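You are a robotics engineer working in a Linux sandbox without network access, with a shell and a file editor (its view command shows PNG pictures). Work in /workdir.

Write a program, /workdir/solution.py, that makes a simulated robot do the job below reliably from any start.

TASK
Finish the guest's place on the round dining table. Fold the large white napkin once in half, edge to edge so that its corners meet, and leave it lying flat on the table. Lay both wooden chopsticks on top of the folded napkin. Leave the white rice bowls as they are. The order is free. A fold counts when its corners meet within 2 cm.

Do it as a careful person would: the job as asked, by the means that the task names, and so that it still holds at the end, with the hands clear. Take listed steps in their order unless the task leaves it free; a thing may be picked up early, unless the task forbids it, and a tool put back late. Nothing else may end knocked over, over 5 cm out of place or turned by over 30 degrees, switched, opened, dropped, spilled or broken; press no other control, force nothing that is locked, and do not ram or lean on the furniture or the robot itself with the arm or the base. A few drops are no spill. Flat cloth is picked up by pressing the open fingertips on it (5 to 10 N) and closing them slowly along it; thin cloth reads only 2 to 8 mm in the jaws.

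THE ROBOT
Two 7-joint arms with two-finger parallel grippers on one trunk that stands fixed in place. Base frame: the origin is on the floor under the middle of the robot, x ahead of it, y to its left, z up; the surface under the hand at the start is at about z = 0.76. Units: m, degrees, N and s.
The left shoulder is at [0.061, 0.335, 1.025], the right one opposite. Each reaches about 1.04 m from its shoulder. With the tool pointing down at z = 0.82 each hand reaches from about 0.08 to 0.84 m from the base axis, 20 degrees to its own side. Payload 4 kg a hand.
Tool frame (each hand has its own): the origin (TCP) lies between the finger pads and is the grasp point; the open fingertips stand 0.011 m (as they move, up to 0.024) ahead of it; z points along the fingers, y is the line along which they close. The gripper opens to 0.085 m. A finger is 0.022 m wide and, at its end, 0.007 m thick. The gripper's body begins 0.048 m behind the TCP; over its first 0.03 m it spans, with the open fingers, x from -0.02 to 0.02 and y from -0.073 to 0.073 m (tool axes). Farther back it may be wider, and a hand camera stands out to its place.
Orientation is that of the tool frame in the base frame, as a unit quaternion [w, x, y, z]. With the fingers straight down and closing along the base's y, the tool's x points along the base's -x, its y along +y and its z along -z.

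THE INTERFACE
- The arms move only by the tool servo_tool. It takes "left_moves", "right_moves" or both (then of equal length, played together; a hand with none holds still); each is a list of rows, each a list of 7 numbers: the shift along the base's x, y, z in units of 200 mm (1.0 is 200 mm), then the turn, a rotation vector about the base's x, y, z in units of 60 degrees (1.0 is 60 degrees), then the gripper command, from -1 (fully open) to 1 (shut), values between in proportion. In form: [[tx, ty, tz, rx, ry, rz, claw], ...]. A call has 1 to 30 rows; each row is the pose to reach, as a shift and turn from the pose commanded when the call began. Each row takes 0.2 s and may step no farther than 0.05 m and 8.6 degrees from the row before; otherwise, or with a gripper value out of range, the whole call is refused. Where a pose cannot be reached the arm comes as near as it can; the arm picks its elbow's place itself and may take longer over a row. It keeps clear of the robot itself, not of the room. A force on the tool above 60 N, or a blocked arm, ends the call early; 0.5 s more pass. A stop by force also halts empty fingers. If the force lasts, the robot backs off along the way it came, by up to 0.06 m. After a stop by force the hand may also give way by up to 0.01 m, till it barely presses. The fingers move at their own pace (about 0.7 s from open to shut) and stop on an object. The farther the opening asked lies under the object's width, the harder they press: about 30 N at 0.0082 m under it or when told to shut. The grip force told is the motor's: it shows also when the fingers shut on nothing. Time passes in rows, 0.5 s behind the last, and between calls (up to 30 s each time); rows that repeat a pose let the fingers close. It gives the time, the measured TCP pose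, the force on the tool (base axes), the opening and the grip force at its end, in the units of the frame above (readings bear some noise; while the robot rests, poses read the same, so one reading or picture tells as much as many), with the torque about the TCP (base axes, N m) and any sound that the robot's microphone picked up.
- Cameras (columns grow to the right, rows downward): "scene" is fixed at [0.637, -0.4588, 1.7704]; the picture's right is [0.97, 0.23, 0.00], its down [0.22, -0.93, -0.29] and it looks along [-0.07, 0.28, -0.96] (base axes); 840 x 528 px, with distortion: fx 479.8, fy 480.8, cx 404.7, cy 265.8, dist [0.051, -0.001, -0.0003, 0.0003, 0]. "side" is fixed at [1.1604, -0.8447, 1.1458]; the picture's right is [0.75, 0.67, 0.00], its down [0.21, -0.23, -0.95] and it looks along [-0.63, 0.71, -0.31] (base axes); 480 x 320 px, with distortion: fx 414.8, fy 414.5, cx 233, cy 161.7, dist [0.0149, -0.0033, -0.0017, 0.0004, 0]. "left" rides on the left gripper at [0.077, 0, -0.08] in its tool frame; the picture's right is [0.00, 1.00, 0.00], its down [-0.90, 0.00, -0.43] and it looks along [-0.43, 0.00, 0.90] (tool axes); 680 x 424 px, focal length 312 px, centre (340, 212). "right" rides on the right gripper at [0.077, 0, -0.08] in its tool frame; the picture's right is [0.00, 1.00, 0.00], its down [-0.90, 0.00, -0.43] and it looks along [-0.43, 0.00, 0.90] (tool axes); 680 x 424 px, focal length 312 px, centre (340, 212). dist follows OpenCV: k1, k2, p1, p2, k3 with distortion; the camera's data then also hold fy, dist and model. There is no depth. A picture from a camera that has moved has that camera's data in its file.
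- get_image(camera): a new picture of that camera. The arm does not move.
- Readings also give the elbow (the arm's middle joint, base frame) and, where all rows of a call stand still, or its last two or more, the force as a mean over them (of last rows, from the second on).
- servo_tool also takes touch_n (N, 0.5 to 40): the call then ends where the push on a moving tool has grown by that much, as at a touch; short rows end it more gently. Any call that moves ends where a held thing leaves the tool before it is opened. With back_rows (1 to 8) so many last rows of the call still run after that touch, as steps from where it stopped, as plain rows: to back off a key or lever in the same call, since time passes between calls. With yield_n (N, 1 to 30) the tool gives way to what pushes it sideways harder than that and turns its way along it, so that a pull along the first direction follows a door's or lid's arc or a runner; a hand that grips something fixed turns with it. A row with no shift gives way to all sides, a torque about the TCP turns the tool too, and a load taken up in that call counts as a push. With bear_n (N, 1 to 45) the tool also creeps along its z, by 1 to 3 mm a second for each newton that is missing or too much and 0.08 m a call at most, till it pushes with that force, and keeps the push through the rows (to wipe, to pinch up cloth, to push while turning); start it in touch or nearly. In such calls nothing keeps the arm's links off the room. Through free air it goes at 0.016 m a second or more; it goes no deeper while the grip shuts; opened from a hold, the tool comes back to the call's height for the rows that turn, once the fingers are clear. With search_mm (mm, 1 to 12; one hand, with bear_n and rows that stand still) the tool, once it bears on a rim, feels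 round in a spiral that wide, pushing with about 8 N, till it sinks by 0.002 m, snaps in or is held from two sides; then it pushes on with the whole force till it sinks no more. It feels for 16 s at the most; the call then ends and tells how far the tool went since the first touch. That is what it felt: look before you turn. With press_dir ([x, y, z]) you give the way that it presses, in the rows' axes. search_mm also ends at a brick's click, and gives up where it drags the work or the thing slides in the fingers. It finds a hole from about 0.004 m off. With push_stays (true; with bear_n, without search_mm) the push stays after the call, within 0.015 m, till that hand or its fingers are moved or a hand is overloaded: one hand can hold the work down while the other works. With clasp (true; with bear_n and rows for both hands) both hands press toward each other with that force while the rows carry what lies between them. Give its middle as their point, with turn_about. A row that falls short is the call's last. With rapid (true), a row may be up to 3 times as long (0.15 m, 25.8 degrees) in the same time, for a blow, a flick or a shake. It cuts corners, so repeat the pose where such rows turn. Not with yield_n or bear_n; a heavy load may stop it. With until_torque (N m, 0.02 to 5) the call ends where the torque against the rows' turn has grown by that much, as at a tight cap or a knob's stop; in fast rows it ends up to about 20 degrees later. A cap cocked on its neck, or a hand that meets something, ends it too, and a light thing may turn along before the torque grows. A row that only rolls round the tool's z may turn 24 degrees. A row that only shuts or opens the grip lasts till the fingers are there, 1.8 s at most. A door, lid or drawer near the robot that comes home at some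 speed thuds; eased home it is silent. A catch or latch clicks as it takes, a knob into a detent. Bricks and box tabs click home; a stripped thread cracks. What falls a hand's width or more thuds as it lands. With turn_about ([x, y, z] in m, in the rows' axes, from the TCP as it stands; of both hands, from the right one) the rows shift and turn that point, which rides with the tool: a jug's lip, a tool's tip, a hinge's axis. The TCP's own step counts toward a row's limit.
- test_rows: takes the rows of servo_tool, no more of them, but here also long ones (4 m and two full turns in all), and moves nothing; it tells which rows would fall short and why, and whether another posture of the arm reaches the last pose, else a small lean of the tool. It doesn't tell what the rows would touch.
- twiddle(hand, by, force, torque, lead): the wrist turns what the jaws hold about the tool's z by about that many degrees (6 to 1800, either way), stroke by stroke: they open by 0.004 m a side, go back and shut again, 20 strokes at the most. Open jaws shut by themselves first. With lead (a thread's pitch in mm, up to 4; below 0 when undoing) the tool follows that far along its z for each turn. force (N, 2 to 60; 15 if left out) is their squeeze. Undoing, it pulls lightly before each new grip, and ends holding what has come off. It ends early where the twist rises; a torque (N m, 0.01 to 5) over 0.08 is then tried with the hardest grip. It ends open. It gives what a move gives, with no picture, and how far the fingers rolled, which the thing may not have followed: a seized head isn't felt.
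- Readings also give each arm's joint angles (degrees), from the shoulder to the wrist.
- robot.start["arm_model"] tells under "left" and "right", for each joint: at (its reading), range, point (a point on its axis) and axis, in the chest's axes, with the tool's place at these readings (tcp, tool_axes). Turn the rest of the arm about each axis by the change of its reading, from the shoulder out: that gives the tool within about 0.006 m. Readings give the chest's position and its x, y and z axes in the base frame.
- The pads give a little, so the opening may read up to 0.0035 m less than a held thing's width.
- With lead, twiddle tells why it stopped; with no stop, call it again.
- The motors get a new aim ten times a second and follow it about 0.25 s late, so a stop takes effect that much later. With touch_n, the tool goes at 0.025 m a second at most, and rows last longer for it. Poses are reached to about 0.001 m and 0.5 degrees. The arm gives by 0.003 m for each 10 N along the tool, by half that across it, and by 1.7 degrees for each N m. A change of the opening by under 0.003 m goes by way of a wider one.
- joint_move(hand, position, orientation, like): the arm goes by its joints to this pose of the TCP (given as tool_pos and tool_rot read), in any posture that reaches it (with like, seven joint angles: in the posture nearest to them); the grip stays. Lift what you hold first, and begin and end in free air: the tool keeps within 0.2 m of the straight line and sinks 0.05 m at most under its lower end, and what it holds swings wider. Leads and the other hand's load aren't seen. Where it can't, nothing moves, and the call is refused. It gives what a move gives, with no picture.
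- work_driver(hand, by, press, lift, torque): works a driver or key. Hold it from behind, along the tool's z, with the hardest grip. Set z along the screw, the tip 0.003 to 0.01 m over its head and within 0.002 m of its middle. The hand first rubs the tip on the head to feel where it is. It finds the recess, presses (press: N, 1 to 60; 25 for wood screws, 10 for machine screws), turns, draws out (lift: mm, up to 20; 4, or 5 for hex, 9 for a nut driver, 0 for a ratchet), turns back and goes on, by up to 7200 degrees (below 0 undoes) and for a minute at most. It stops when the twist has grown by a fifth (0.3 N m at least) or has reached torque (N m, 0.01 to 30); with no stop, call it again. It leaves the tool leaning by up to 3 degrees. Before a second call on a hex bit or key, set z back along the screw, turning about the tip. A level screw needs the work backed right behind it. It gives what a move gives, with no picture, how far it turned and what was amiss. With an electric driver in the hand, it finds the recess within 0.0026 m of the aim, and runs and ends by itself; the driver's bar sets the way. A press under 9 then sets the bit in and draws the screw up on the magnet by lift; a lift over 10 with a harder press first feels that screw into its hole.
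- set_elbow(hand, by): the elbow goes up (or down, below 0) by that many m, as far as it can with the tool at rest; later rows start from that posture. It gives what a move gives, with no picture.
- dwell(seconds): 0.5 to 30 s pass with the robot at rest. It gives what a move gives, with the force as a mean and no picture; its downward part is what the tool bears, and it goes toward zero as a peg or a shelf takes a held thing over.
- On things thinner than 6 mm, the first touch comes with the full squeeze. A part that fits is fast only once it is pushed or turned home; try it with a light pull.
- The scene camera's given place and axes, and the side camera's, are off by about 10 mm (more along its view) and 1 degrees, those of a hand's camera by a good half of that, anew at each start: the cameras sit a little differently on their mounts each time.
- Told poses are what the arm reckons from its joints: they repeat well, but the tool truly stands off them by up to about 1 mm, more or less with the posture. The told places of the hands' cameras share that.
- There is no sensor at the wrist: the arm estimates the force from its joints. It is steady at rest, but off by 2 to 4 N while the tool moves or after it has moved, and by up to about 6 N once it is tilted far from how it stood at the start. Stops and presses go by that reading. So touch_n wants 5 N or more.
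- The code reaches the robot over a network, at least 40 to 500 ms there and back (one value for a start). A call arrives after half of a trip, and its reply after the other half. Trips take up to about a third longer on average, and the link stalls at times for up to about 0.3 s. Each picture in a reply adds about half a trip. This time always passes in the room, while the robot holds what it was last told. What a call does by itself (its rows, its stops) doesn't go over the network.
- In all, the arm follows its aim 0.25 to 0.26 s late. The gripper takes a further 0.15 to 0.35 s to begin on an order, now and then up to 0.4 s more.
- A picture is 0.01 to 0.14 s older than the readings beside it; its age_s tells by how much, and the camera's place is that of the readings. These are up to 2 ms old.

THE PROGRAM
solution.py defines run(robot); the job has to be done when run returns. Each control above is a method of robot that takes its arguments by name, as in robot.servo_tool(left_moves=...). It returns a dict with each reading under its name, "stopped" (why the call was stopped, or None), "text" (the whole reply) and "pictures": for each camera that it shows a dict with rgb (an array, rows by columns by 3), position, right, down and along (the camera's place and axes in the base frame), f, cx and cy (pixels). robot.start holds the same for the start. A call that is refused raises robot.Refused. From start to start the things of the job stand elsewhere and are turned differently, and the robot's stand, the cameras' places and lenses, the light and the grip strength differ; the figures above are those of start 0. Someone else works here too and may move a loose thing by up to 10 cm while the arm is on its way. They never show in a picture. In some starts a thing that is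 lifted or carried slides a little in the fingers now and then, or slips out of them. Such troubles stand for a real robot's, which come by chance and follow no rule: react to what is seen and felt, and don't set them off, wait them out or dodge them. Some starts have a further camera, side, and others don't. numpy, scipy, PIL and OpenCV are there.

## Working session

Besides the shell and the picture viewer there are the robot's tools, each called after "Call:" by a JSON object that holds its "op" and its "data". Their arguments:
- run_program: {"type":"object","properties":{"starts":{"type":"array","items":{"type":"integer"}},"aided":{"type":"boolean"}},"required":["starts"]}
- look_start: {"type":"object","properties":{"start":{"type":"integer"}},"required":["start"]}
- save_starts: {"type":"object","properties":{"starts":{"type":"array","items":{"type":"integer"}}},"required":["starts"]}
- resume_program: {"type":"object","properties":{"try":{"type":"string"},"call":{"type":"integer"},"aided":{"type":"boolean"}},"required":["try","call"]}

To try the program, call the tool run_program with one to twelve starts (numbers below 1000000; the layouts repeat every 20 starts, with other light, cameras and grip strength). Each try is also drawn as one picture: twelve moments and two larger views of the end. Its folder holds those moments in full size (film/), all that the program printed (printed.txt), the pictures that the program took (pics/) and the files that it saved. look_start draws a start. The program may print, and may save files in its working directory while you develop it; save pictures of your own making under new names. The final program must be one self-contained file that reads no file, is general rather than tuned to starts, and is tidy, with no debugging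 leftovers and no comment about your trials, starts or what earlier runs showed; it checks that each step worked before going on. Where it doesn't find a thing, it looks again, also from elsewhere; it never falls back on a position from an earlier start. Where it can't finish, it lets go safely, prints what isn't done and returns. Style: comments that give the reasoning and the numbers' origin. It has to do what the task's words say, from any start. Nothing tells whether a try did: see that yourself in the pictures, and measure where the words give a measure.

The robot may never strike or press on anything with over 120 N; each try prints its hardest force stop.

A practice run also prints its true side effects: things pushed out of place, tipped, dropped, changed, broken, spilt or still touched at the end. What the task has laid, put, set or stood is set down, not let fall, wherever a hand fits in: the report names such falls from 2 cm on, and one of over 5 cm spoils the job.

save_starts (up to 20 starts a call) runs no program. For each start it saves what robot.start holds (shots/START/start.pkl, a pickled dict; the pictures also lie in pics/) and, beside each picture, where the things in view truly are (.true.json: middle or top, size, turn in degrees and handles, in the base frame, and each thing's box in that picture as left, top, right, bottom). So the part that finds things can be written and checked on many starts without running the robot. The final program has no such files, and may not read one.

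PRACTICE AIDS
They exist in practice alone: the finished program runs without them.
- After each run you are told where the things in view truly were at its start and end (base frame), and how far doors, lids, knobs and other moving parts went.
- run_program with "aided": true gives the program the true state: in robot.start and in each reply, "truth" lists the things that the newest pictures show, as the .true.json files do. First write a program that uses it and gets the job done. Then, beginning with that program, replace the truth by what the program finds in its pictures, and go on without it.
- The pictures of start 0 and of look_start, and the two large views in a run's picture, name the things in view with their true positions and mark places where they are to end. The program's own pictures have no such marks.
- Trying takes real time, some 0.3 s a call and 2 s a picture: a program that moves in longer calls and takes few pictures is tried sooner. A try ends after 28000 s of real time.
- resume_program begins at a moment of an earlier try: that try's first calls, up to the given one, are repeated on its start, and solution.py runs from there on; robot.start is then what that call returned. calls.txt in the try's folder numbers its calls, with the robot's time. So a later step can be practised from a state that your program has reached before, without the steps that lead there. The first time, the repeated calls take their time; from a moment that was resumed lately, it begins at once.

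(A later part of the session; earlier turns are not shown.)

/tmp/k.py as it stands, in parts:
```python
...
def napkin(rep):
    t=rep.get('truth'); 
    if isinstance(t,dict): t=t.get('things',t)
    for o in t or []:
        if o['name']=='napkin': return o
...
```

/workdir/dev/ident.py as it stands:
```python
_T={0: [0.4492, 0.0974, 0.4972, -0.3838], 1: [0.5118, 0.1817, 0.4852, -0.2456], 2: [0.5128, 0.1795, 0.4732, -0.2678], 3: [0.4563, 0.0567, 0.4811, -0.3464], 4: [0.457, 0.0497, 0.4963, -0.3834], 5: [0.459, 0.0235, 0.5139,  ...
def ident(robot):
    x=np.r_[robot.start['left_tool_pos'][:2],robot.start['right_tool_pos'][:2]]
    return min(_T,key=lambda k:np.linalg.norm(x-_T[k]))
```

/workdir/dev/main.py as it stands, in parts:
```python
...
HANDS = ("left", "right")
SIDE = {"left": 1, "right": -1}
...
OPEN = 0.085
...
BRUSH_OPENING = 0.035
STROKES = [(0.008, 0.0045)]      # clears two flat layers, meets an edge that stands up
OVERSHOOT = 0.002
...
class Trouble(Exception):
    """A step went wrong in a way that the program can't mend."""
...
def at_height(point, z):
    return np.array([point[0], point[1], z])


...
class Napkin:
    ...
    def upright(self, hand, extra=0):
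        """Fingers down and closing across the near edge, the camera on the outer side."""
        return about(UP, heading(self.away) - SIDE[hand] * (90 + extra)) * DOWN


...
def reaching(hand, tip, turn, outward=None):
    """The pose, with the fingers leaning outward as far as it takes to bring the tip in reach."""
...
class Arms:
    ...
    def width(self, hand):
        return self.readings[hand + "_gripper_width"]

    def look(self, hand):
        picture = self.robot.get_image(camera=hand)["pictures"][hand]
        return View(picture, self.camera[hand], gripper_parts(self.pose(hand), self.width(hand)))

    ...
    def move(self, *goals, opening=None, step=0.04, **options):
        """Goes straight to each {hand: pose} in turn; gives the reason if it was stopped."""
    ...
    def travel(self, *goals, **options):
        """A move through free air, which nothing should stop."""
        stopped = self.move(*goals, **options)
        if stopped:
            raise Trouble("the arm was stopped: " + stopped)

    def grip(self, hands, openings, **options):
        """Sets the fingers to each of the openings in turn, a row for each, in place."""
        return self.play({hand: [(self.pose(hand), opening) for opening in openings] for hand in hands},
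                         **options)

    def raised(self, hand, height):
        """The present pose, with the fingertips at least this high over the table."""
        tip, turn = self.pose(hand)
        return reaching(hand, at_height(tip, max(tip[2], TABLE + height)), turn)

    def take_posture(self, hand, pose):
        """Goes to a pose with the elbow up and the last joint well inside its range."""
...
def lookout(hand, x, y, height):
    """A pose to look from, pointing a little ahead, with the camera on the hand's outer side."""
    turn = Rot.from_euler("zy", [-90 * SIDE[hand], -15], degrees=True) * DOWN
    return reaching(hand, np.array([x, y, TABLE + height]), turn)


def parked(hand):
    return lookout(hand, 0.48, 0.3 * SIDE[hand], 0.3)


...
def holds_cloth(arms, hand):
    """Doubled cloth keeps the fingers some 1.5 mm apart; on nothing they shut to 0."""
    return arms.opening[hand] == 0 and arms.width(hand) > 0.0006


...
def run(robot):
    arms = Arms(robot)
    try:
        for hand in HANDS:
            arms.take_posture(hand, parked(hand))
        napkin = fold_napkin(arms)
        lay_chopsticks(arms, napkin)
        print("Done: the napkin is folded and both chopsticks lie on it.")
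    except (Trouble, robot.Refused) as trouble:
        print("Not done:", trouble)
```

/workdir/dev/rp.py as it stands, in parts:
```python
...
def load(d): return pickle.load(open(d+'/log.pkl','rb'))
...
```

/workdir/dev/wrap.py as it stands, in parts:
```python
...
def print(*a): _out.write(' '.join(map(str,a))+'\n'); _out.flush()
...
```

View /workdir/runs/010_start3/film.png

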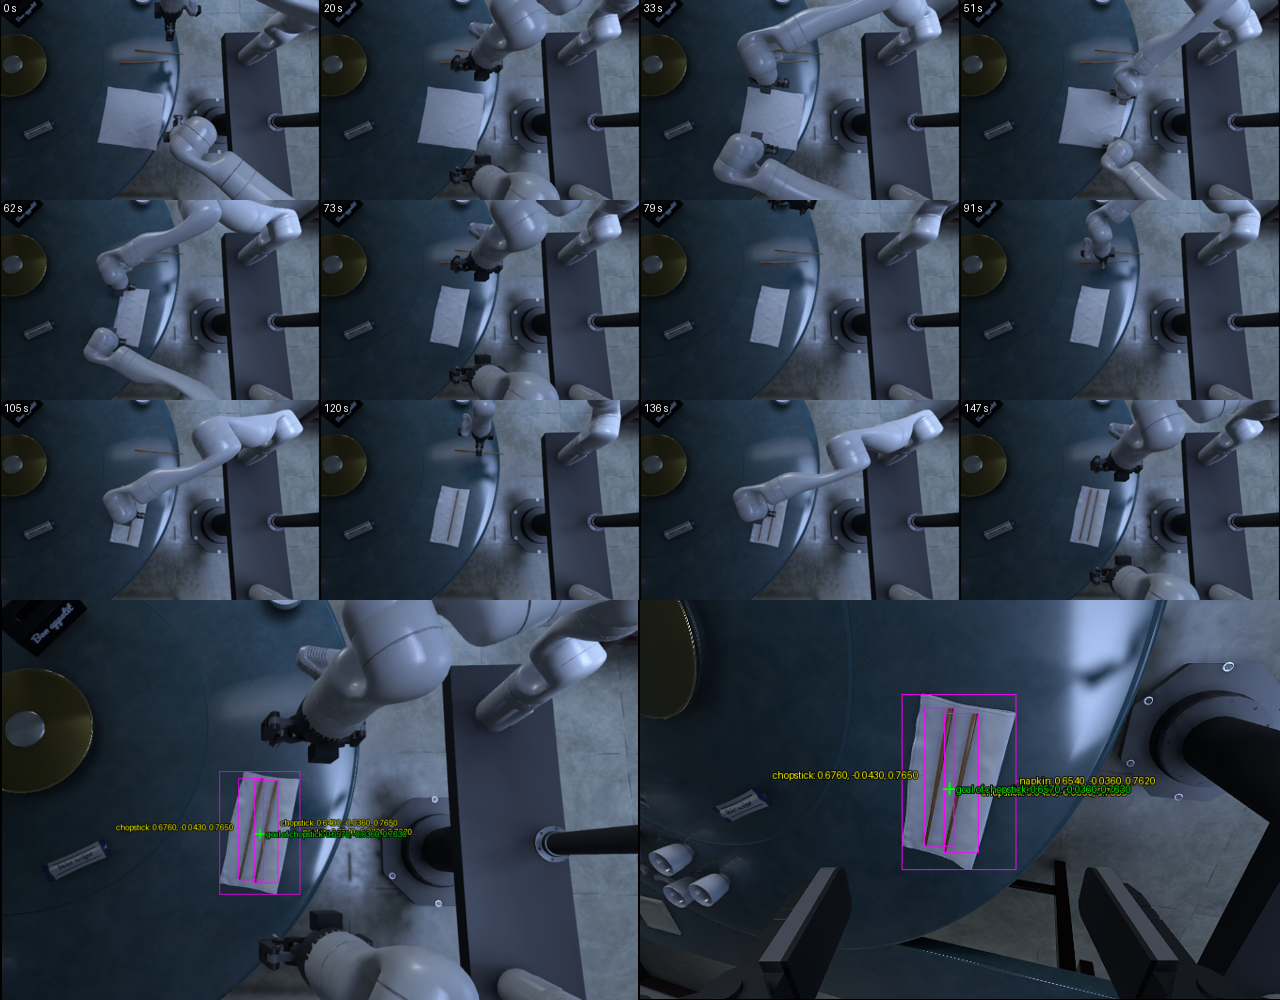

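```bash
cd /workdir/dev; cp main.py main_v1.py; cat ../runs/010_start3/out.txt | cut -c1-220; cat ../runs/010_start3/printed.txt | head; python3 - <<'E'
import glob,re
# widths read with fingers shut on nothing / on cloth
import pickle,numpy as np
for d in ['011_start3','011_start12','011_start7','011_start10']:
    st,log=pickle.load(open('../runs/'+d+'/log.pkl','rb'))
    print(d,[(round(r['left_gripper_width']*1000,2),round(r['right_gripper_width']*1000,2)) for n,kw,r,fn in log if n=='servo_tool' and ('pinch_corners' in fn or 'carry_over' in fn)])
E
```

```text
  1 run/take_posture                  t 13 l [473.4, 300.3, 1082.9] Fz -0 w 85.2 g 0
  2 run/take_posture                  t 18 r [473.8, -299.5, 1083.1] Fz -1 w 85.2 g 0
  3 travel/move                       t 20 l [544.6, 149.2, 1112.9] Fz 1 w 85.2 g 0 r [543.8, -150.6, 1112.8] Fz -1 w 85.2 g 0
  4 look_for_napkin/look              left
  5 look_for_napkin/look              right
  6 travel/move                       t 22 l [622.8, 120.0, 1084.1] Fz -0 w 85.2 g 0 r [624.2, -119.5, 1083.4] Fz 0 w 85.2 g 0
  7 look_for_napkin/look              left
  8 look_for_napkin/look              right
  9 travel/move                       t 27 l [711.7, 77.4, 1014.6] Fz 0 w 85.2 g 0 r [677.9, -142.8, 1014.6] Fz 1 w 85.2 g 0
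 10 calibrate/look                    left
 11 calibrate/look                    right
 12 travel/move                       t 30 l [686.5, 90.3, 934.7] Fz 1 w 85.2 g 0 r [648.7, -146.7, 935.1] Fz -1 w 85.2 g 0
 13 calibrate/look                    left
 14 calibrate/look                    right
 15 travel/move                       t 33 l [668.7, 92.7, 955.5] Fz 1 w 85.2 g 0 r [628.1, -143.9, 955.7] Fz -0 w 85.2 g 0
 16 calibrate/look                    left
 17 calibrate/look                    right
 18 travel/move                       t 36 l [527.9, 118.1, 844.1] Fz 1 w 50.4 g 0 r [490.2, -126.2, 844.1] Fz -2 w 50.4 g 0 | top 0.763 L [-280    0    2] R [-282    0    0]
 19 pinch_corners/look                left
 20 pinch_corners/look                right
 21 travel/move                       t 38 l [530.1, 115.6, 803.9] Fz 1 w 24.4 g 0 r [493.6, -125.0, 803.5] Fz -1 w 24.4 g 0 | top 0.763 L [-280    0    2] R [-282    0    0]
 22 pinch_corners/move                t 40 l [529.6, 116.9, 788.4] Fz 0 w 24.4 g 0 r [492.0, -125.1, 789.4] Fz 0 w 24.4 g 0 | top 0.763 L [-280    0    2] R [-282    0    0]
 23 pinch_corners/grip                t 42 l [531.3, 116.5, 784.6] Fz 8 w 24.4 g 0 r [494.4, -125.4, 784.4] Fz 7 w 24.8 g 1 | top 0.763 L [-279    0    2] R [-281    0    0]
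bite {'left': np.float64(0.0175), 'right': np.float64(0.0182)} {'left': array([0.5281, 0.131 , 0.761 ]), 'right': array([ 0.4864, -0.1384,  0.761 ])}
 24 pinch_corners/grip                t 51 l [531.4, 116.4, 785.0] Fz 8 w 1.2 g 36 r [494.2, -124.7, 784.9] Fz 7 w 1.6 g 36 | top 0.768 L [-272    5    4] R [-273    1   -1]
 25 pinch_corners/move                t 52 l [527.8, 117.3, 791.4] Fz 0 w 1.2 g 36 r [490.5, -125.9, 791.6] Fz -0 w 1.6 g 36 | top 0.775 L [-273    4   10] R [-273    0    6]
 26 carried/move                      t 55 l [587.2, 107.3, 900.4] Fz 0 w 1.2 g 36 r [549.3, -134.8, 900.2] Fz -1 w 1.6 g 36 | top 0.885 L [-164   -8  119] R [-154    9  115]
 27 follow_far_corners/look           left
 28 follow_far_corners/look           right
far {'left': array([0.7503, 0.0857, 0.761 ]), 'right': array([ 0.6985, -0.1814,  0.761 ])}
 29 carried/move                      t 57 l [625.8, 91.2, 895.0] Fz 1 w 1.2 g 36 r [578.4, -149.4, 894.6] Fz -1 w 1.6 g 36 | top 0.877 L [-124    2  113] R [-123   -1  109]
 30 carried/move                      t 58 l [671.7, 84.2, 869.1] Fz 3 w 1.2 g 36 r [624.1, -154.8, 869.5] Fz 0 w 1.6 g 36 | top 0.852 L [-77   2  88] R [-77   1  84]
 31 carried/move                      t 60 l [707.8, 77.6, 824.7] Fz 2 w 1.2 g 36 r [660.3, -161.8, 823.3] Fz -0 w 1.6 g 36 | top 0.806 L [-40   4  43] R [-40  -1  38]
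 32 follow_far_corners/look           left
 33 follow_far_corners/look           right
far {'left': array([0.7495, 0.0858, 0.761 ]), 'right': array([ 0.6983, -0.181 ,  0.761 ])}
 34 carried/move                      t 62 l [724.5, 75.5, 793.5] Fz 1 w 1.2 g 35 r [679.4, -163.4, 791.3] Fz 1 w 1.6 g 36 | top 0.786 L [-23   3  12] R [-19   1   6]
 35 carry_over/grip                   t 64 l [724.4, 75.9, 793.0] Fz 1 w 35.2 g 0 r [679.1, -163.1, 791.2] Fz 1 w 34.8 g 0 | top 0.772 L [-5  0 10] R [-13  -1   7]
 36 carry_over/move                   t 67 l [765.9, 69.3, 792.8] Fz -0 w 35.2 g 0 r [722.3, -171.0, 788.3] Fz -0 w 34.8 g 0 | top 0.772 L [-1 -1  4] R [ 0 -3  4]
 37 travel/move                       t 68 l [765.1, 69.8, 832.8] Fz 1 w 35.2 g 0 r [722.5, -170.8, 835.1] Fz -1 w 34.8 g 0 | top 0.772 L [-1 -1  4] R [-5 -3  8]
 38 travel/move                       t 69 l [763.8, 70.5, 883.5] Fz 2 w 35.2 g 0 r [721.9, -171.5, 883.5] Fz 0 w 34.8 g 0
 39 travel/move                       t 73 l [544.8, 149.1, 1112.8] Fz 1 w 85.2 g 0 r [544.4, -149.5, 1113.2] Fz -0 w 85.2 g 0
 40 look_for_napkin/look              left
 41 look_for_napkin/look              right
gaps {'left': np.float64(-0.0036), 'right': np.float64(-0.0043)} 0.0022028840034061803
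 42 travel/move                       t 75 l [542.6, 150.1, 1113.1] Fz 0 w 85.2 g 0 r [543.6, -150.4, 1113.2] Fz -2 w 85.2 g 0
 43 look_for_napkin/look              left
 44 look_for_napkin/look              right
laid []
 45 travel/move                       t 79 l [474.0, 300.3, 1083.1] Fz 1 w 85.2 g 0 r [554.2, -360.0, 1113.5] Fz -1 w 85.2 g 0
 46 look_for_loose_stick/look         right
 47 travel/move                       t 83 r [638.8, -300.9, 1024.0] Fz 0 w 85.2 g 0
 48 study_stick/look                  right
studied (Stick(middle=array([ 0.5863, -0.3031,  0.763 ]), along=array([0.9996, 0.0282, 0.    ]), length=np.float64(0.2521534889430787)), [Stick(middle=array([ 0.5083, -0.3552,  0.763 ]), along=array([ 0.9946, -0.1042,  0
offset -4.163336342344337e-17
 49 travel/move                       t 85 r [586.3, -302.8, 858.0] Fz -1 w 85.2 g 0
 50 pick_stick/look                   right
 51 pick_stick/grip                   t 88 r [586.2, -302.8, 857.8] Fz -2 w 24.4 g 0
 52 travel/move                       t 89 r [587.0, -303.6, 803.1] Fz 1 w 24.4 g 0
 53 pick_stick/move                   t 91 r [586.0, -302.9, 783.8] Fz 0 w 24.4 g 0 STOP stopped in row 1 (right hand): the force on the tool changed by as muc
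 54 travel/move                       t 92 r [585.9, -303.1, 786.2] Fz -0 w 24.4 g 0
 55 pick_stick/grip                   t 94 r [585.9, -303.1, 786.1] Fz -1 w 6.8 g 36
 56 lay_stick/move                    t 100 r [639.3, -34.1, 825.7] Fz -1 w 6.8 g 36
 57 lay_stick/move                    t 102 r [639.9, -34.8, 788.8] Fz -0 w 6.8 g 36
 58 lay_stick/grip                    t 104 r [640.1, -34.7, 789.2] Fz -0 w 16.0 g 0
 59 travel/move                       t 105 r [640.1, -35.3, 833.3] Fz -1 w 16.0 g 0
 60 travel/move                       t 106 r [640.0, -35.3, 904.6] Fz 0 w 16.0 g 0
 61 travel/move                       t 110 l [543.2, 151.0, 1113.0] Fz 0 w 85.2 g 0 r [544.2, -148.8, 1113.0] Fz 0 w 85.2 g 0
 62 look_for_napkin/look              left
 63 look_for_napkin/look              right
laid [Stick(middle=array([ 0.6389, -0.0405,  0.763 ]), along=array([0.1948, 0.9809, 0.    ]), length=np.float64(0.25210908196652704))]
 64 travel/move                       t 113 l [474.9, 298.9, 1083.3] Fz 1 w 85.2 g 0 r [553.9, -360.0, 1113.1] Fz -0 w 85.2 g 0
 65 look_for_loose_stick/look         right
 66 travel/move                       t 117 r [559.1, -360.2, 1024.3] Fz -1 w 85.2 g 0
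 67 study_stick/look                  right
studied (Stick(middle=array([ 0.509 , -0.3552,  0.763 ]), along=array([ 0.995, -0.1  , -0.   ]), length=np.float64(0.25060199122086135)), [Stick(middle=array([ 0.626 , -0.1063,  0.763 ]), along=array([-0.2014, -0.9795, -
offset -4.163336342344337e-17
 68 travel/move                       t 120 r [508.0, -355.2, 858.1] Fz -1 w 85.2 g 0
 69 pick_stick/look                   right
 70 pick_stick/grip                   t 122 r [508.0, -355.1, 858.0] Fz -1 w 24.0 g 0
 71 travel/move                       t 124 r [509.5, -355.4, 803.7] Fz -1 w 24.0 g 0
 72 pick_stick/move                   t 126 r [508.9, -355.2, 784.0] Fz 1 w 24.0 g 0 STOP stopped in row 1 (right hand): the force on the tool changed by as muc
 73 travel/move                       t 127 r [509.0, -355.2, 786.0] Fz -0 w 24.0 g 0
 74 pick_stick/grip                   t 129 r [509.1, -355.2, 786.0] Fz 0 w 7.2 g 36
 75 lay_stick/move                    t 136 r [676.1, -42.3, 825.9] Fz -0 w 7.2 g 36
 76 lay_stick/move                    t 138 r [676.0, -42.6, 788.6] Fz -0 w 7.2 g 35
 77 lay_stick/grip                    t 140 r [676.1, -42.5, 789.0] Fz -1 w 16.0 g 0
 78 travel/move                       t 141 r [676.3, -43.1, 832.8] Fz -1 w 16.0 g 0
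 79 travel/move                       t 142 r [675.3, -43.1, 904.7] Fz -0 w 16.0 g 0
 80 travel/move                       t 146 l [543.8, 151.4, 1113.2] Fz -1 w 85.2 g 0 r [544.1, -149.9, 1113.0] Fz -1 w 85.2 g 0
 81 look_for_napkin/look              left
 82 look_for_napkin/look              right
laid [Stick(middle=array([ 0.6387, -0.0397,  0.763 ]), along=array([0.1952, 0.9808, 0.    ]), length=np.float64(0.2509302080327165)), Stick(middle=array([ 0.6755, -0.0463,  0.763 ]), along=array([0.1996, 0.9799, 0.    ])
Done: the napkin is folded and both chopsticks lie on it.
011_start3 [(50.4, 50.4), (24.4, 24.4), (24.4, 24.4), (24.4, 24.4), (0.8, 1.6), (0.4, 1.6), (23.6, 1.6), (50.4, 1.6), (23.6, 1.6), (23.6, 1.6), (23.6, 1.6), (1.2, 1.6), (1.2, 1.6), (1.2, 1.6), (1.2, 1.6), (1.2, 1.6), (1.2, 1.6), (1.2, 1.6), (35.2, 34.8), (35.2, 34.8), (35.2, 34.8), (35.2, 34.8)]
011_start12 [(50.4, 50.4), (24.4, 24.4), (24.4, 24.4), (24.7, 24.4), (0.0, 1.6), (0.0, 1.6), (23.9, 1.6), (49.9, 1.6), (23.9, 1.6), (23.9, 1.6), (23.9, 1.6), (1.3, 1.6), (1.3, 1.6), (1.3, 1.6), (1.3, 1.6), (1.3, 1.6), (1.3, 1.6), (1.3, 1.6), (35.1, 35.6), (35.1, 35.6), (35.1, 35.6), (35.1, 35.6), (35.1, 35.6), (35.1, 35.6), (35.1, 35.6)]
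011_start7 [(50.4, 50.4), (24.4, 24.4), (24.4, 24.4), (24.4, 23.9), (0.7, 1.6), (0.7, 1.6), (0.5, 1.6)]
011_start10 [(50.4, 50.4), (24.4, 24.4), (24.4, 24.4), (24.4, 24.4), (0.7, 1.6), (0.7, 1.6), (0.5, 1.6)]
```

```bash
cd /workdir/dev; python3 - <<'E'
s=open('main.py').read()
s=s.replace("STROKES = [(0.008, 0.0045)] ","STROKES = [(0.008, 0.005), (0.008, 0.003)] ")
s=s.replace("arms.width(hand) > 0.0006","arms.width(hand) > 0.0002")
s=s.replace("""            arms.take_posture(hand, parked(hand))
""","""            arms.take_posture(hand, parked(hand))
        arms.grip(HANDS, [0, 0])
""")
open('main.py','w').write(s)
E
cat main.py wrap.py > ../solution.py
```

```text
(no output)
```

Call:
{"op": "run_program", "data": {"starts": [104,109,113,114,115,116,117,118,119,120,121,122]}}

```text
start 104: the program ran to its end; ended at 134 s after 84 calls; force stops 0; side effects: none; picture: runs/012_start104/film.png
truly, at the start (base frame, m): napkin middle [0.695, -0.024, 0.76], its own corners [[0.858, 0.09, 0.761], [0.581, 0.131, 0.763], [0.536, -0.138, 0.761], [0.815, -0.18, 0.761]], 96% lying open; dining table top [0.72, -0.1, 0.76], turned 180.0 degrees; chopstick middle [0.55, -0.254, 0.763], turned 165.0 degrees; chopstick middle [0.665, -0.382, 0.763], turned -7.0 degrees; rice bowl middle [0.606, -0.48, 0.789], turned 180.0 degrees
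truly, at the end (base frame, m): napkin middle [0.709, -0.035, 0.762], its own corners [[0.799, 0.089, 0.761], [0.805, 0.087, 0.761], [0.752, -0.184, 0.768], [0.749, -0.178, 0.761]], 51% lying open; dining table top [0.72, -0.1, 0.76], turned 180.0 degrees; chopstick middle [0.697, -0.034, 0.765], turned 80.0 degrees; chopstick middle [0.733, -0.041, 0.765], turned -100.0 degrees

start 109: the program ran to its end; ended at 138 s after 86 calls; force stops 0; side effects: none; picture: runs/012_start109/film.png
truly, at the start (base frame, m): napkin middle [0.645, -0.024, 0.76], its own corners [[0.808, 0.09, 0.761], [0.531, 0.131, 0.763], [0.486, -0.138, 0.761], [0.765, -0.18, 0.761]], 96% lying open; dining table top [0.67, -0.1, 0.76], turned 180.0 degrees; chopstick middle [0.68, -0.562, 0.763], turned 87.0 degrees; chopstick middle [0.656, -0.273, 0.763], turned -14.0 degrees; rice bowl middle [0.59, -0.597, 0.789], turned 180.0 degrees
truly, at the end (base frame, m): napkin middle [0.658, -0.023, 0.762], its own corners [[0.745, 0.101, 0.761], [0.747, 0.106, 0.761], [0.71, -0.168, 0.769], [0.701, -0.168, 0.761]], 51% lying open; dining table top [0.67, -0.1, 0.76], turned 180.0 degrees; chopstick middle [0.684, -0.027, 0.765], turned 82.0 degrees; chopstick middle [0.645, -0.023, 0.765], turned -98.0 degrees

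start 113: the program ran to its end; ended at 158 s after 85 calls; force stops 0; side effects: none; picture: runs/012_start113/film.png
truly, at the start (base frame, m): napkin middle [0.645, 0.026, 0.76], its own corners [[0.808, 0.14, 0.761], [0.531, 0.181, 0.763], [0.486, -0.088, 0.761], [0.765, -0.13, 0.761]], 96% lying open; dining table top [0.67, -0.05, 0.76], turned 180.0 degrees; chopstick middle [0.526, -0.398, 0.763], turned 171.0 degrees; chopstick middle [0.532, -0.245, 0.763], turned -2.0 degrees; rice bowl middle [0.59, -0.598, 0.789], turned 180.0 degrees
truly, at the end (base frame, m): napkin middle [0.655, 0.022, 0.762], its own corners [[0.745, 0.146, 0.761], [0.747, 0.147, 0.761], [0.701, -0.125, 0.768], [0.699, -0.122, 0.761]], 50% lying open; dining table top [0.67, -0.05, 0.76], turned 180.0 degrees; chopstick middle [0.679, 0.014, 0.765], turned 81.0 degrees; chopstick middle [0.641, 0.019, 0.765], turned -99.0 degrees

start 114: the program ran to its end; ended at 146 s after 85 calls; force stops 0; side effects: none; picture: runs/012_start114/film.png
truly, at the start (base frame, m): napkin middle [0.645, 0.026, 0.76], its own corners [[0.808, 0.14, 0.761], [0.531, 0.181, 0.763], [0.486, -0.088, 0.761], [0.765, -0.13, 0.761]], 96% lying open; dining table top [0.67, -0.05, 0.76], turned 180.0 degrees; chopstick middle [0.638, -0.34, 0.763], turned 176.0 degrees; chopstick middle [0.537, -0.235, 0.763], turned 174.0 degrees; rice bowl middle [0.644, -0.43, 0.789], turned 180.0 degrees
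truly, at the end (base frame, m): napkin middle [0.656, 0.014, 0.762], its own corners [[0.75, 0.136, 0.761], [0.752, 0.136, 0.766], [0.697, -0.134, 0.768], [0.697, -0.131, 0.761]], 50% lying open; dining table top [0.67, -0.05, 0.76], turned 180.0 degrees; chopstick middle [0.683, 0.008, 0.765], turned 79.0 degrees; chopstick middle [0.644, 0.016, 0.765], turned 79.0 degrees; rice bowl middle [0.644, -0.43, 0.789], turned 180.0 degrees

start 115: the program ran to its end; ended at 155 s after 85 calls; force stops 0; side effects: none; picture: runs/012_start115/film.png
truly, at the start (base frame, m): napkin middle [0.695, 0.026, 0.76], its own corners [[0.858, 0.14, 0.761], [0.581, 0.181, 0.763], [0.536, -0.088, 0.761], [0.815, -0.13, 0.761]], 96% lying open; dining table top [0.72, -0.05, 0.76], turned 180.0 degrees; chopstick middle [0.603, -0.39, 0.763], turned 5.0 degrees; chopstick middle [0.673, -0.269, 0.763], turned -170.0 degrees; rice bowl middle [0.64, -0.537, 0.789], turned 180.0 degrees
truly, at the end (base frame, m): napkin middle [0.704, 0.024, 0.762], its own corners [[0.799, 0.143, 0.761], [0.799, 0.151, 0.762], [0.75, -0.121, 0.768], [0.749, -0.12, 0.761]], 50% lying open; dining table top [0.72, -0.05, 0.76], turned 180.0 degrees; chopstick middle [0.729, 0.017, 0.765], turned -100.0 degrees; chopstick middle [0.693, 0.027, 0.765], turned 80.0 degrees

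start 116: the program ran to its end; ended at 139 s after 85 calls; force stops 0; side effects: none; picture: runs/012_start116/film.png
truly, at the start (base frame, m): napkin middle [0.645, 0.026, 0.76], its own corners [[0.808, 0.14, 0.761], [0.531, 0.181, 0.763], [0.486, -0.088, 0.761], [0.765, -0.13, 0.761]], 96% lying open; dining table top [0.67, -0.05, 0.76], turned 180.0 degrees; chopstick middle [0.551, -0.373, 0.763], turned -172.0 degrees; chopstick middle [0.57, -0.233, 0.763], turned -21.0 degrees; rice bowl middle [0.59, -0.513, 0.789], turned 180.0 degrees
truly, at the end (base frame, m): napkin middle [0.656, 0.02, 0.762], its own corners [[0.746, 0.143, 0.761], [0.746, 0.147, 0.761], [0.705, -0.125, 0.77], [0.701, -0.123, 0.761]], 50% lying open; dining table top [0.67, -0.05, 0.76], turned 180.0 degrees; chopstick middle [0.68, 0.017, 0.765], turned 82.0 degrees; chopstick middle [0.643, 0.02, 0.765], turned -99.0 degrees

start 117: the program ran to its end; ended at 118 s after 84 calls; force stops 0; side effects: none; picture: runs/012_start117/film.png
truly, at the start (base frame, m): napkin middle [0.645, -0.024, 0.76], its own corners [[0.808, 0.09, 0.761], [0.531, 0.131, 0.763], [0.486, -0.138, 0.761], [0.765, -0.18, 0.761]], 96% lying open; dining table top [0.67, -0.1, 0.76], turned -180.0 degrees; chopstick middle [0.474, -0.412, 0.763], turned 91.0 degrees; chopstick middle [0.708, -0.494, 0.763], turned -85.0 degrees; rice bowl middle [0.59, -0.607, 0.789], turned -180.0 degrees
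truly, at the end (base frame, m): napkin middle [0.656, -0.034, 0.762], its own corners [[0.751, 0.088, 0.761], [0.751, 0.088, 0.768], [0.697, -0.182, 0.768], [0.698, -0.179, 0.761]], 49% lying open; dining table top [0.67, -0.1, 0.76], turned -180.0 degrees; chopstick middle [0.645, -0.034, 0.765], turned 78.0 degrees; chopstick middle [0.681, -0.038, 0.765], turned -102.0 degrees

start 118: the program ran to its end; ended at 147 s after 84 calls; force stops 0; side effects: none; picture: runs/012_start118/film.png
truly, at the start (base frame, m): napkin middle [0.645, 0.026, 0.76], its own corners [[0.808, 0.14, 0.761], [0.531, 0.181, 0.763], [0.486, -0.088, 0.761], [0.765, -0.13, 0.761]], 96% lying open; dining table top [0.67, -0.05, 0.76], turned 180.0 degrees; chopstick middle [0.587, -0.247, 0.763], turned 165.0 degrees; chopstick middle [0.578, -0.19, 0.763], turned 180.0 degrees; rice bowl middle [0.638, -0.43, 0.789], turned 180.0 degrees
truly, at the end (base frame, m): napkin middle [0.655, 0.015, 0.762], its own corners [[0.75, 0.137, 0.761], [0.75, 0.137, 0.765], [0.695, -0.132, 0.769], [0.698, -0.13, 0.761]], 49% lying open; dining table top [0.67, -0.05, 0.76], turned 180.0 degrees; chopstick middle [0.677, 0.01, 0.765], turned 79.0 degrees; chopstick middle [0.64, 0.016, 0.765], turned 79.0 degrees; rice bowl middle [0.638, -0.43, 0.789], turned 180.0 degrees

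start 119: the program ran to its end; ended at 144 s after 84 calls; force stops 0; side effects: none; picture: runs/012_start119/film.png
truly, at the start (base frame, m): napkin middle [0.645, 0.026, 0.76], its own corners [[0.808, 0.14, 0.761], [0.531, 0.181, 0.763], [0.486, -0.088, 0.761], [0.765, -0.13, 0.761]], 96% lying open; dining table top [0.67, -0.05, 0.76], turned -180.0 degrees; chopstick middle [0.493, -0.395, 0.763], turned -78.0 degrees; chopstick middle [0.57, -0.193, 0.763], turned -16.0 degrees; rice bowl middle [0.652, -0.43, 0.789], turned -180.0 degrees
truly, at the end (base frame, m): napkin middle [0.654, 0.022, 0.762], its own corners [[0.745, 0.144, 0.761], [0.746, 0.147, 0.761], [0.699, -0.125, 0.768], [0.699, -0.122, 0.761]], 50% lying open; dining table top [0.67, -0.05, 0.76], turned -180.0 degrees; chopstick middle [0.676, 0.014, 0.765], turned -100.0 degrees; chopstick middle [0.639, 0.023, 0.765], turned -99.0 degrees; rice bowl middle [0.652, -0.43, 0.789], turned -180.0 degrees

start 120: the program ran to its end; ended at 145 s after 84 calls; force stops 0; side effects: none; picture: runs/012_start120/film.png
truly, at the start (base frame, m): napkin middle [0.695, -0.024, 0.76], its own corners [[0.858, 0.09, 0.761], [0.581, 0.131, 0.763], [0.536, -0.138, 0.761], [0.815, -0.18, 0.761]], 96% lying open; dining table top [0.72, -0.1, 0.76], turned 180.0 degrees; chopstick middle [0.538, -0.482, 0.763], turned 104.0 degrees; chopstick middle [0.704, -0.211, 0.763], turned 8.0 degrees; rice bowl middle [0.64, -0.56, 0.789], turned 180.0 degrees
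truly, at the end (base frame, m): napkin middle [0.704, -0.029, 0.762], its own corners [[0.794, 0.095, 0.761], [0.798, 0.095, 0.761], [0.748, -0.175, 0.768], [0.747, -0.172, 0.761]], 50% lying open; dining table top [0.72, -0.1, 0.76], turned 180.0 degrees; chopstick middle [0.729, -0.035, 0.765], turned 80.0 degrees; chopstick middle [0.69, -0.03, 0.765], turned -100.0 degrees

start 121: the program ran to its end; ended at 133 s after 84 calls; force stops 0; side effects: none; picture: runs/012_start121/film.png
truly, at the start (base frame, m): napkin middle [0.645, 0.026, 0.76], its own corners [[0.808, 0.14, 0.761], [0.531, 0.181, 0.763], [0.486, -0.088, 0.761], [0.765, -0.13, 0.761]], 96% lying open; dining table top [0.67, -0.05, 0.76], turned 180.0 degrees; chopstick middle [0.654, -0.211, 0.763], turned -2.0 degrees; chopstick middle [0.603, -0.285, 0.763], turned 171.0 degrees; rice bowl middle [0.59, -0.401, 0.789], turned 180.0 degrees
truly, at the end (base frame, m): napkin middle [0.656, 0.016, 0.762], its own corners [[0.748, 0.14, 0.761], [0.749, 0.14, 0.766], [0.7, -0.131, 0.768], [0.698, -0.128, 0.761]], 50% lying open; dining table top [0.67, -0.05, 0.76], turned 180.0 degrees; chopstick middle [0.643, 0.017, 0.765], turned -100.0 degrees; chopstick middle [0.68, 0.012, 0.765], turned 80.0 degrees; rice bowl middle [0.59, -0.401, 0.789], turned 180.0 degrees

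start 122: the program ran to its end; ended at 124 s after 84 calls; force stops 0; side effects: none; picture: runs/012_start122/film.png
truly, at the start (base frame, m): napkin middle [0.645, 0.026, 0.76], its own corners [[0.808, 0.14, 0.761], [0.531, 0.181, 0.763], [0.486, -0.088, 0.761], [0.765, -0.13, 0.761]], 96% lying open; dining table top [0.67, -0.05, 0.76], turned 180.0 degrees; chopstick middle [0.574, -0.255, 0.763], turned 176.0 degrees; chopstick middle [0.557, -0.208, 0.763], turned -171.0 degrees; rice bowl middle [0.743, -0.43, 0.789], turned 180.0 degrees
truly, at the end (base frame, m): napkin middle [0.656, 0.02, 0.762], its own corners [[0.748, 0.144, 0.761], [0.752, 0.143, 0.761], [0.703, -0.127, 0.767], [0.699, -0.122, 0.761]], 50% lying open; dining table top [0.67, -0.05, 0.76], turned 180.0 degrees; chopstick middle [0.681, 0.015, 0.765], turned 80.0 degrees; chopstick middle [0.646, 0.022, 0.765], turned 80.0 degrees
```

```bash
cd /workdir/dev; cp main.py main_v2.py; python3 - <<'E'
import glob,pickle,numpy as np
np.set_printoptions(suppress=True,precision=3)
for d in sorted(glob.glob('../runs/012_*')):
    st,log=pickle.load(open(d+'/log.pkl','rb'))
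    T=open(d+'/out.txt').read().splitlines()
    print(d[8:],'empty',log[2][2]['left_gripper_width'],log[2][2]['right_gripper_width'],'cloth',sorted({(r['left_gripper_width'],r['right_gripper_width']) for n,kw,r,fn in log if n=='servo_tool' and 'carried' in fn}),'stick',[r['right_gripper_width'] for n,kw,r,fn in log if n=='servo_tool' and 'lay_stick' in fn and fn[-1]=='move'])
    for l in T:
        if l.startswith('gaps') or l.startswith('failed') or l.startswith('studied None') or ('STOP' in l and 'changed' not in l): print('    ',l[:200].replace('np.float64',''))
    print('    looks',sum('look_for_napkin' in l for l in T),sum('study_stick' in l for l in T),sum('loose' in l for l in T),sum('follow_far' in l for l in T))
E
grep -n "studied" ../runs/012_start113/out.txt | cut -c1-400; sed -n 1,5p ../runs/012_start113/calls.txt | cut -c1-300
```

```text
012_start104 empty 0.0 0.0 cloth [(0.0012, 0.0016)] stick [0.0068, 0.0068, 0.016, 0.0068, 0.0068, 0.016]
     gaps {'left': (-0.0008), 'right': (0.0048)} 0.0035205816762107767
    looks 10 2 2 4
012_start109 empty 0.0 0.0 cloth [(0.0017, 0.0017)] stick [0.0071, 0.0071, 0.016, 0.0063, 0.0063, 0.016]
     gaps {'left': (-0.0054), 'right': (0.0112)} 0.004047263091648379
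    looks 10 2 3 4
012_start113 empty 0.0 0.0 cloth [(0.0014, 0.0014)] stick [0.0072, 0.0072, 0.0158, 0.0068, 0.0068, 0.0068, 0.0158]
     gaps {'left': (-0.006), 'right': (0.0001)} 0.0036496060605765712
    looks 10 2 2 4
012_start114 empty 0.0 0.0 cloth [(0.0012, 0.0016)] stick [0.0072, 0.0072, 0.016, 0.006, 0.006, 0.006, 0.016]
     gaps {'left': (-0.0012), 'right': (0.0015)} 0.0037623535485048487
    looks 10 2 2 4
012_start115 empty 0.0 0.0 cloth [(0.0015, 0.0015)] stick [0.0072, 0.0072, 0.0159, 0.0072, 0.0072, 0.0072, 0.0159]
     gaps {'left': (0.0043), 'right': (-0.0009)} 0.0069102215790586285
    looks 10 2 2 4
012_start116 empty 0.0 0.0 cloth [(0.0011, 0.0014)] stick [0.0072, 0.0072, 0.0158, 0.0072, 0.0072, 0.0072, 0.0158]
     gaps {'left': (-0.0056), 'right': (0.0057)} 0.0038176678820183163
    looks 10 2 2 4
012_start117 empty 0.0 0.0 cloth [(0.0012, 0.0016)] stick [0.0072, 0.0072, 0.016, 0.0068, 0.0068, 0.016]
     gaps {'left': (-0.0013), 'right': (0.0025)} 0.00024110802372856455
    looks 10 2 2 4
012_start118 empty 0.0 0.0 cloth [(0.0011, 0.0015)] stick [0.0073, 0.0073, 0.0161, 0.0073, 0.0073, 0.0161]
     gaps {'left': (-0.0014), 'right': (0.0022)} 0.0034683807208977235
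    looks 10 2 2 4
012_start119 empty 0.0 0.0 cloth [(0.0019, 0.0019)] stick [0.0071, 0.0071, 0.0161, 0.0071, 0.0071, 0.0161]
     gaps {'left': (-0.0029), 'right': (0.0007)} 0.004975571197759654
    looks 10 2 2 4
012_start120 empty 0.0 0.0 cloth [(0.0016, 0.002)] stick [0.007, 0.007, 0.016, 0.007, 0.007, 0.016]
     gaps {'left': (-0.0049), 'right': (0.0007)} 0.003428940554925597
    looks 10 2 2 4
012_start121 empty 0.0 0.0 cloth [(0.0012, 0.0015)] stick [0.0071, 0.0071, 0.0161, 0.0071, 0.0071, 0.0161]
     gaps {'left': (-0.0031), 'right': (0.0037)} 0.004001119845213508
    looks 10 2 2 4
012_start122 empty 0.0 0.0 cloth [(0.0015, 0.0015)] stick [0.0073, 0.0073, 0.0161, 0.0073, 0.0073, 0.0161]
     gaps {'left': (-0.0033), 'right': (0.0042)} 0.0018630724831038559
    looks 10 2 2 4
56:studied (Stick(middle=array([ 0.5307, -0.2452,  0.763 ]), along=array([ 0.9991, -0.0431, -0.    ]), length=np.float64(0.25391074465098035)), [Stick(middle=array([ 0.5267, -0.3998,  0.763 ]), along=array([ 0.9867, -0.1623,  0.    ]), length=np.float64(0.2520282293181069))], [])
78:studied (Stick(middle=array([ 0.5269, -0.3989,  0.763 ]), along=array([ 0.9882, -0.1532, -0.    ]), length=np.float64(0.25203541798781665)), [], [array([ 0.5901, -0.6   ,  0.819 ])])
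1 12.8 s joint_move
2 17.9 s joint_move
3 20.4 s servo_tool
4 23.0 s servo_tool
5 23.4 s get_image
```

View /workdir/runs/012_start118/film.png

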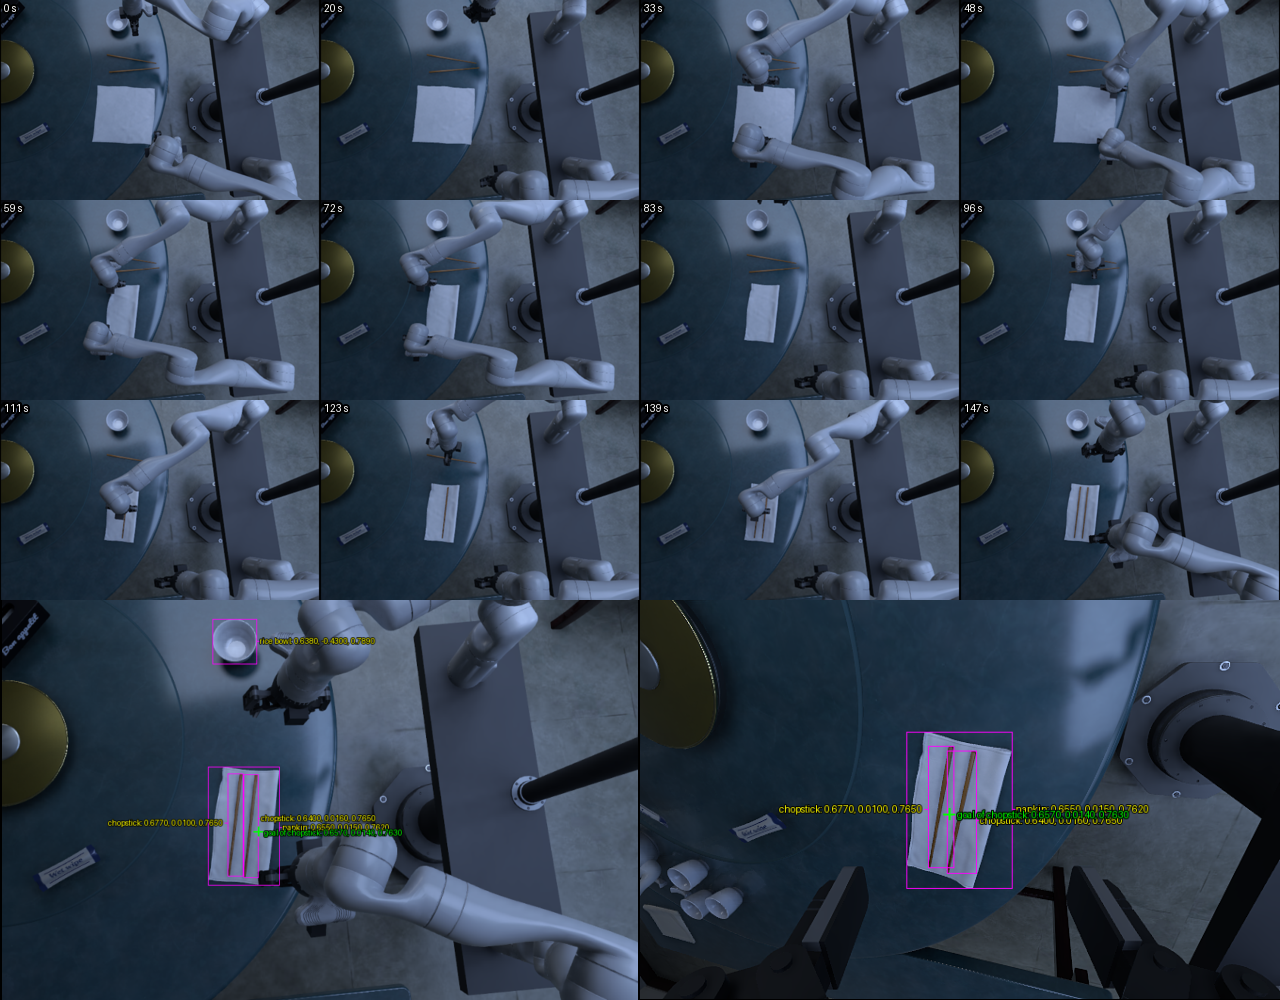

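```bash
cd /workdir/dev; python3 - <<'E'
s=open('main.py').read()
s=s.replace("""        arms.grip(HANDS, [0, 0])
""","")
open('main.py','w').write(s)
E
cat > x2.py <<'E'
VAR={0:('left',0,'go'),1:('left',2,'go'),2:('left',4,'go'),3:('right',0,'go'),4:('right',2,'go'),5:('right',4,'go'),
6:('left',0,'back'),7:('left',2,'back'),8:('left',4,'back'),10:('right',0,'back'),11:('right',2,'back'),12:('right',4,'back')}
def _setup(R):
    global V; V=VAR[ident(R)]; print('note',V)
def carry_over(arms,napkin,bite):
    lost,phase,how=V; keep=[h for h in HANDS if h!=lost][0]
    away=napkin.away; L=np.mean(list(napkin.depth.values())); start={h:arms.pose(h).tip for h in HANDS}
    def pose(h,ahead,height): return reaching(h,at_height(start[h]+ahead*away,arms.table[h]+height),napkin.upright(h),away)
    G=L-0.055-0.03
    path=[(0,0.2*L),(0,0.41*L),(0.21*L,0.41*L),(G-0.36*L,0.39*L),(G-0.2*L,0.3*L),(G-0.07*L,0.14*L),(G,0.008)]
    arms.move(*[{h:pose(h,*p) for h in HANDS} for p in path[:phase+1]],step=0.02)
    arms.grip([lost],[0.03]*3)
    arms.move({lost:lookout(lost,0.6,0.2*SIDE[lost],0.25)},opening=OPEN)
    arms.look(lost)
    rest=path[phase+1:] if how=='go' else ([(0,0.2*L),(-0.005,0.008)] if phase==0 else [(0.21*L,0.41*L),(0.02,0.3*L),(-0.055,0.008)])
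    arms.move(*[{keep:pose(keep,*p)} for p in rest],step=0.02)
    arms.grip([keep],[0.03]*3)
    arms.travel({keep:arms.raised(keep,0.1)})
    arms.travel({h:lookout(h,0.6,0.15*SIDE[h],0.3) for h in HANDS},opening=OPEN)
    for h in HANDS: arms.look(h)
    raise Trouble('end')
E
cat main.py wrap.py ident.py x2.py > ../solution.py
```

```text
(no output)
```

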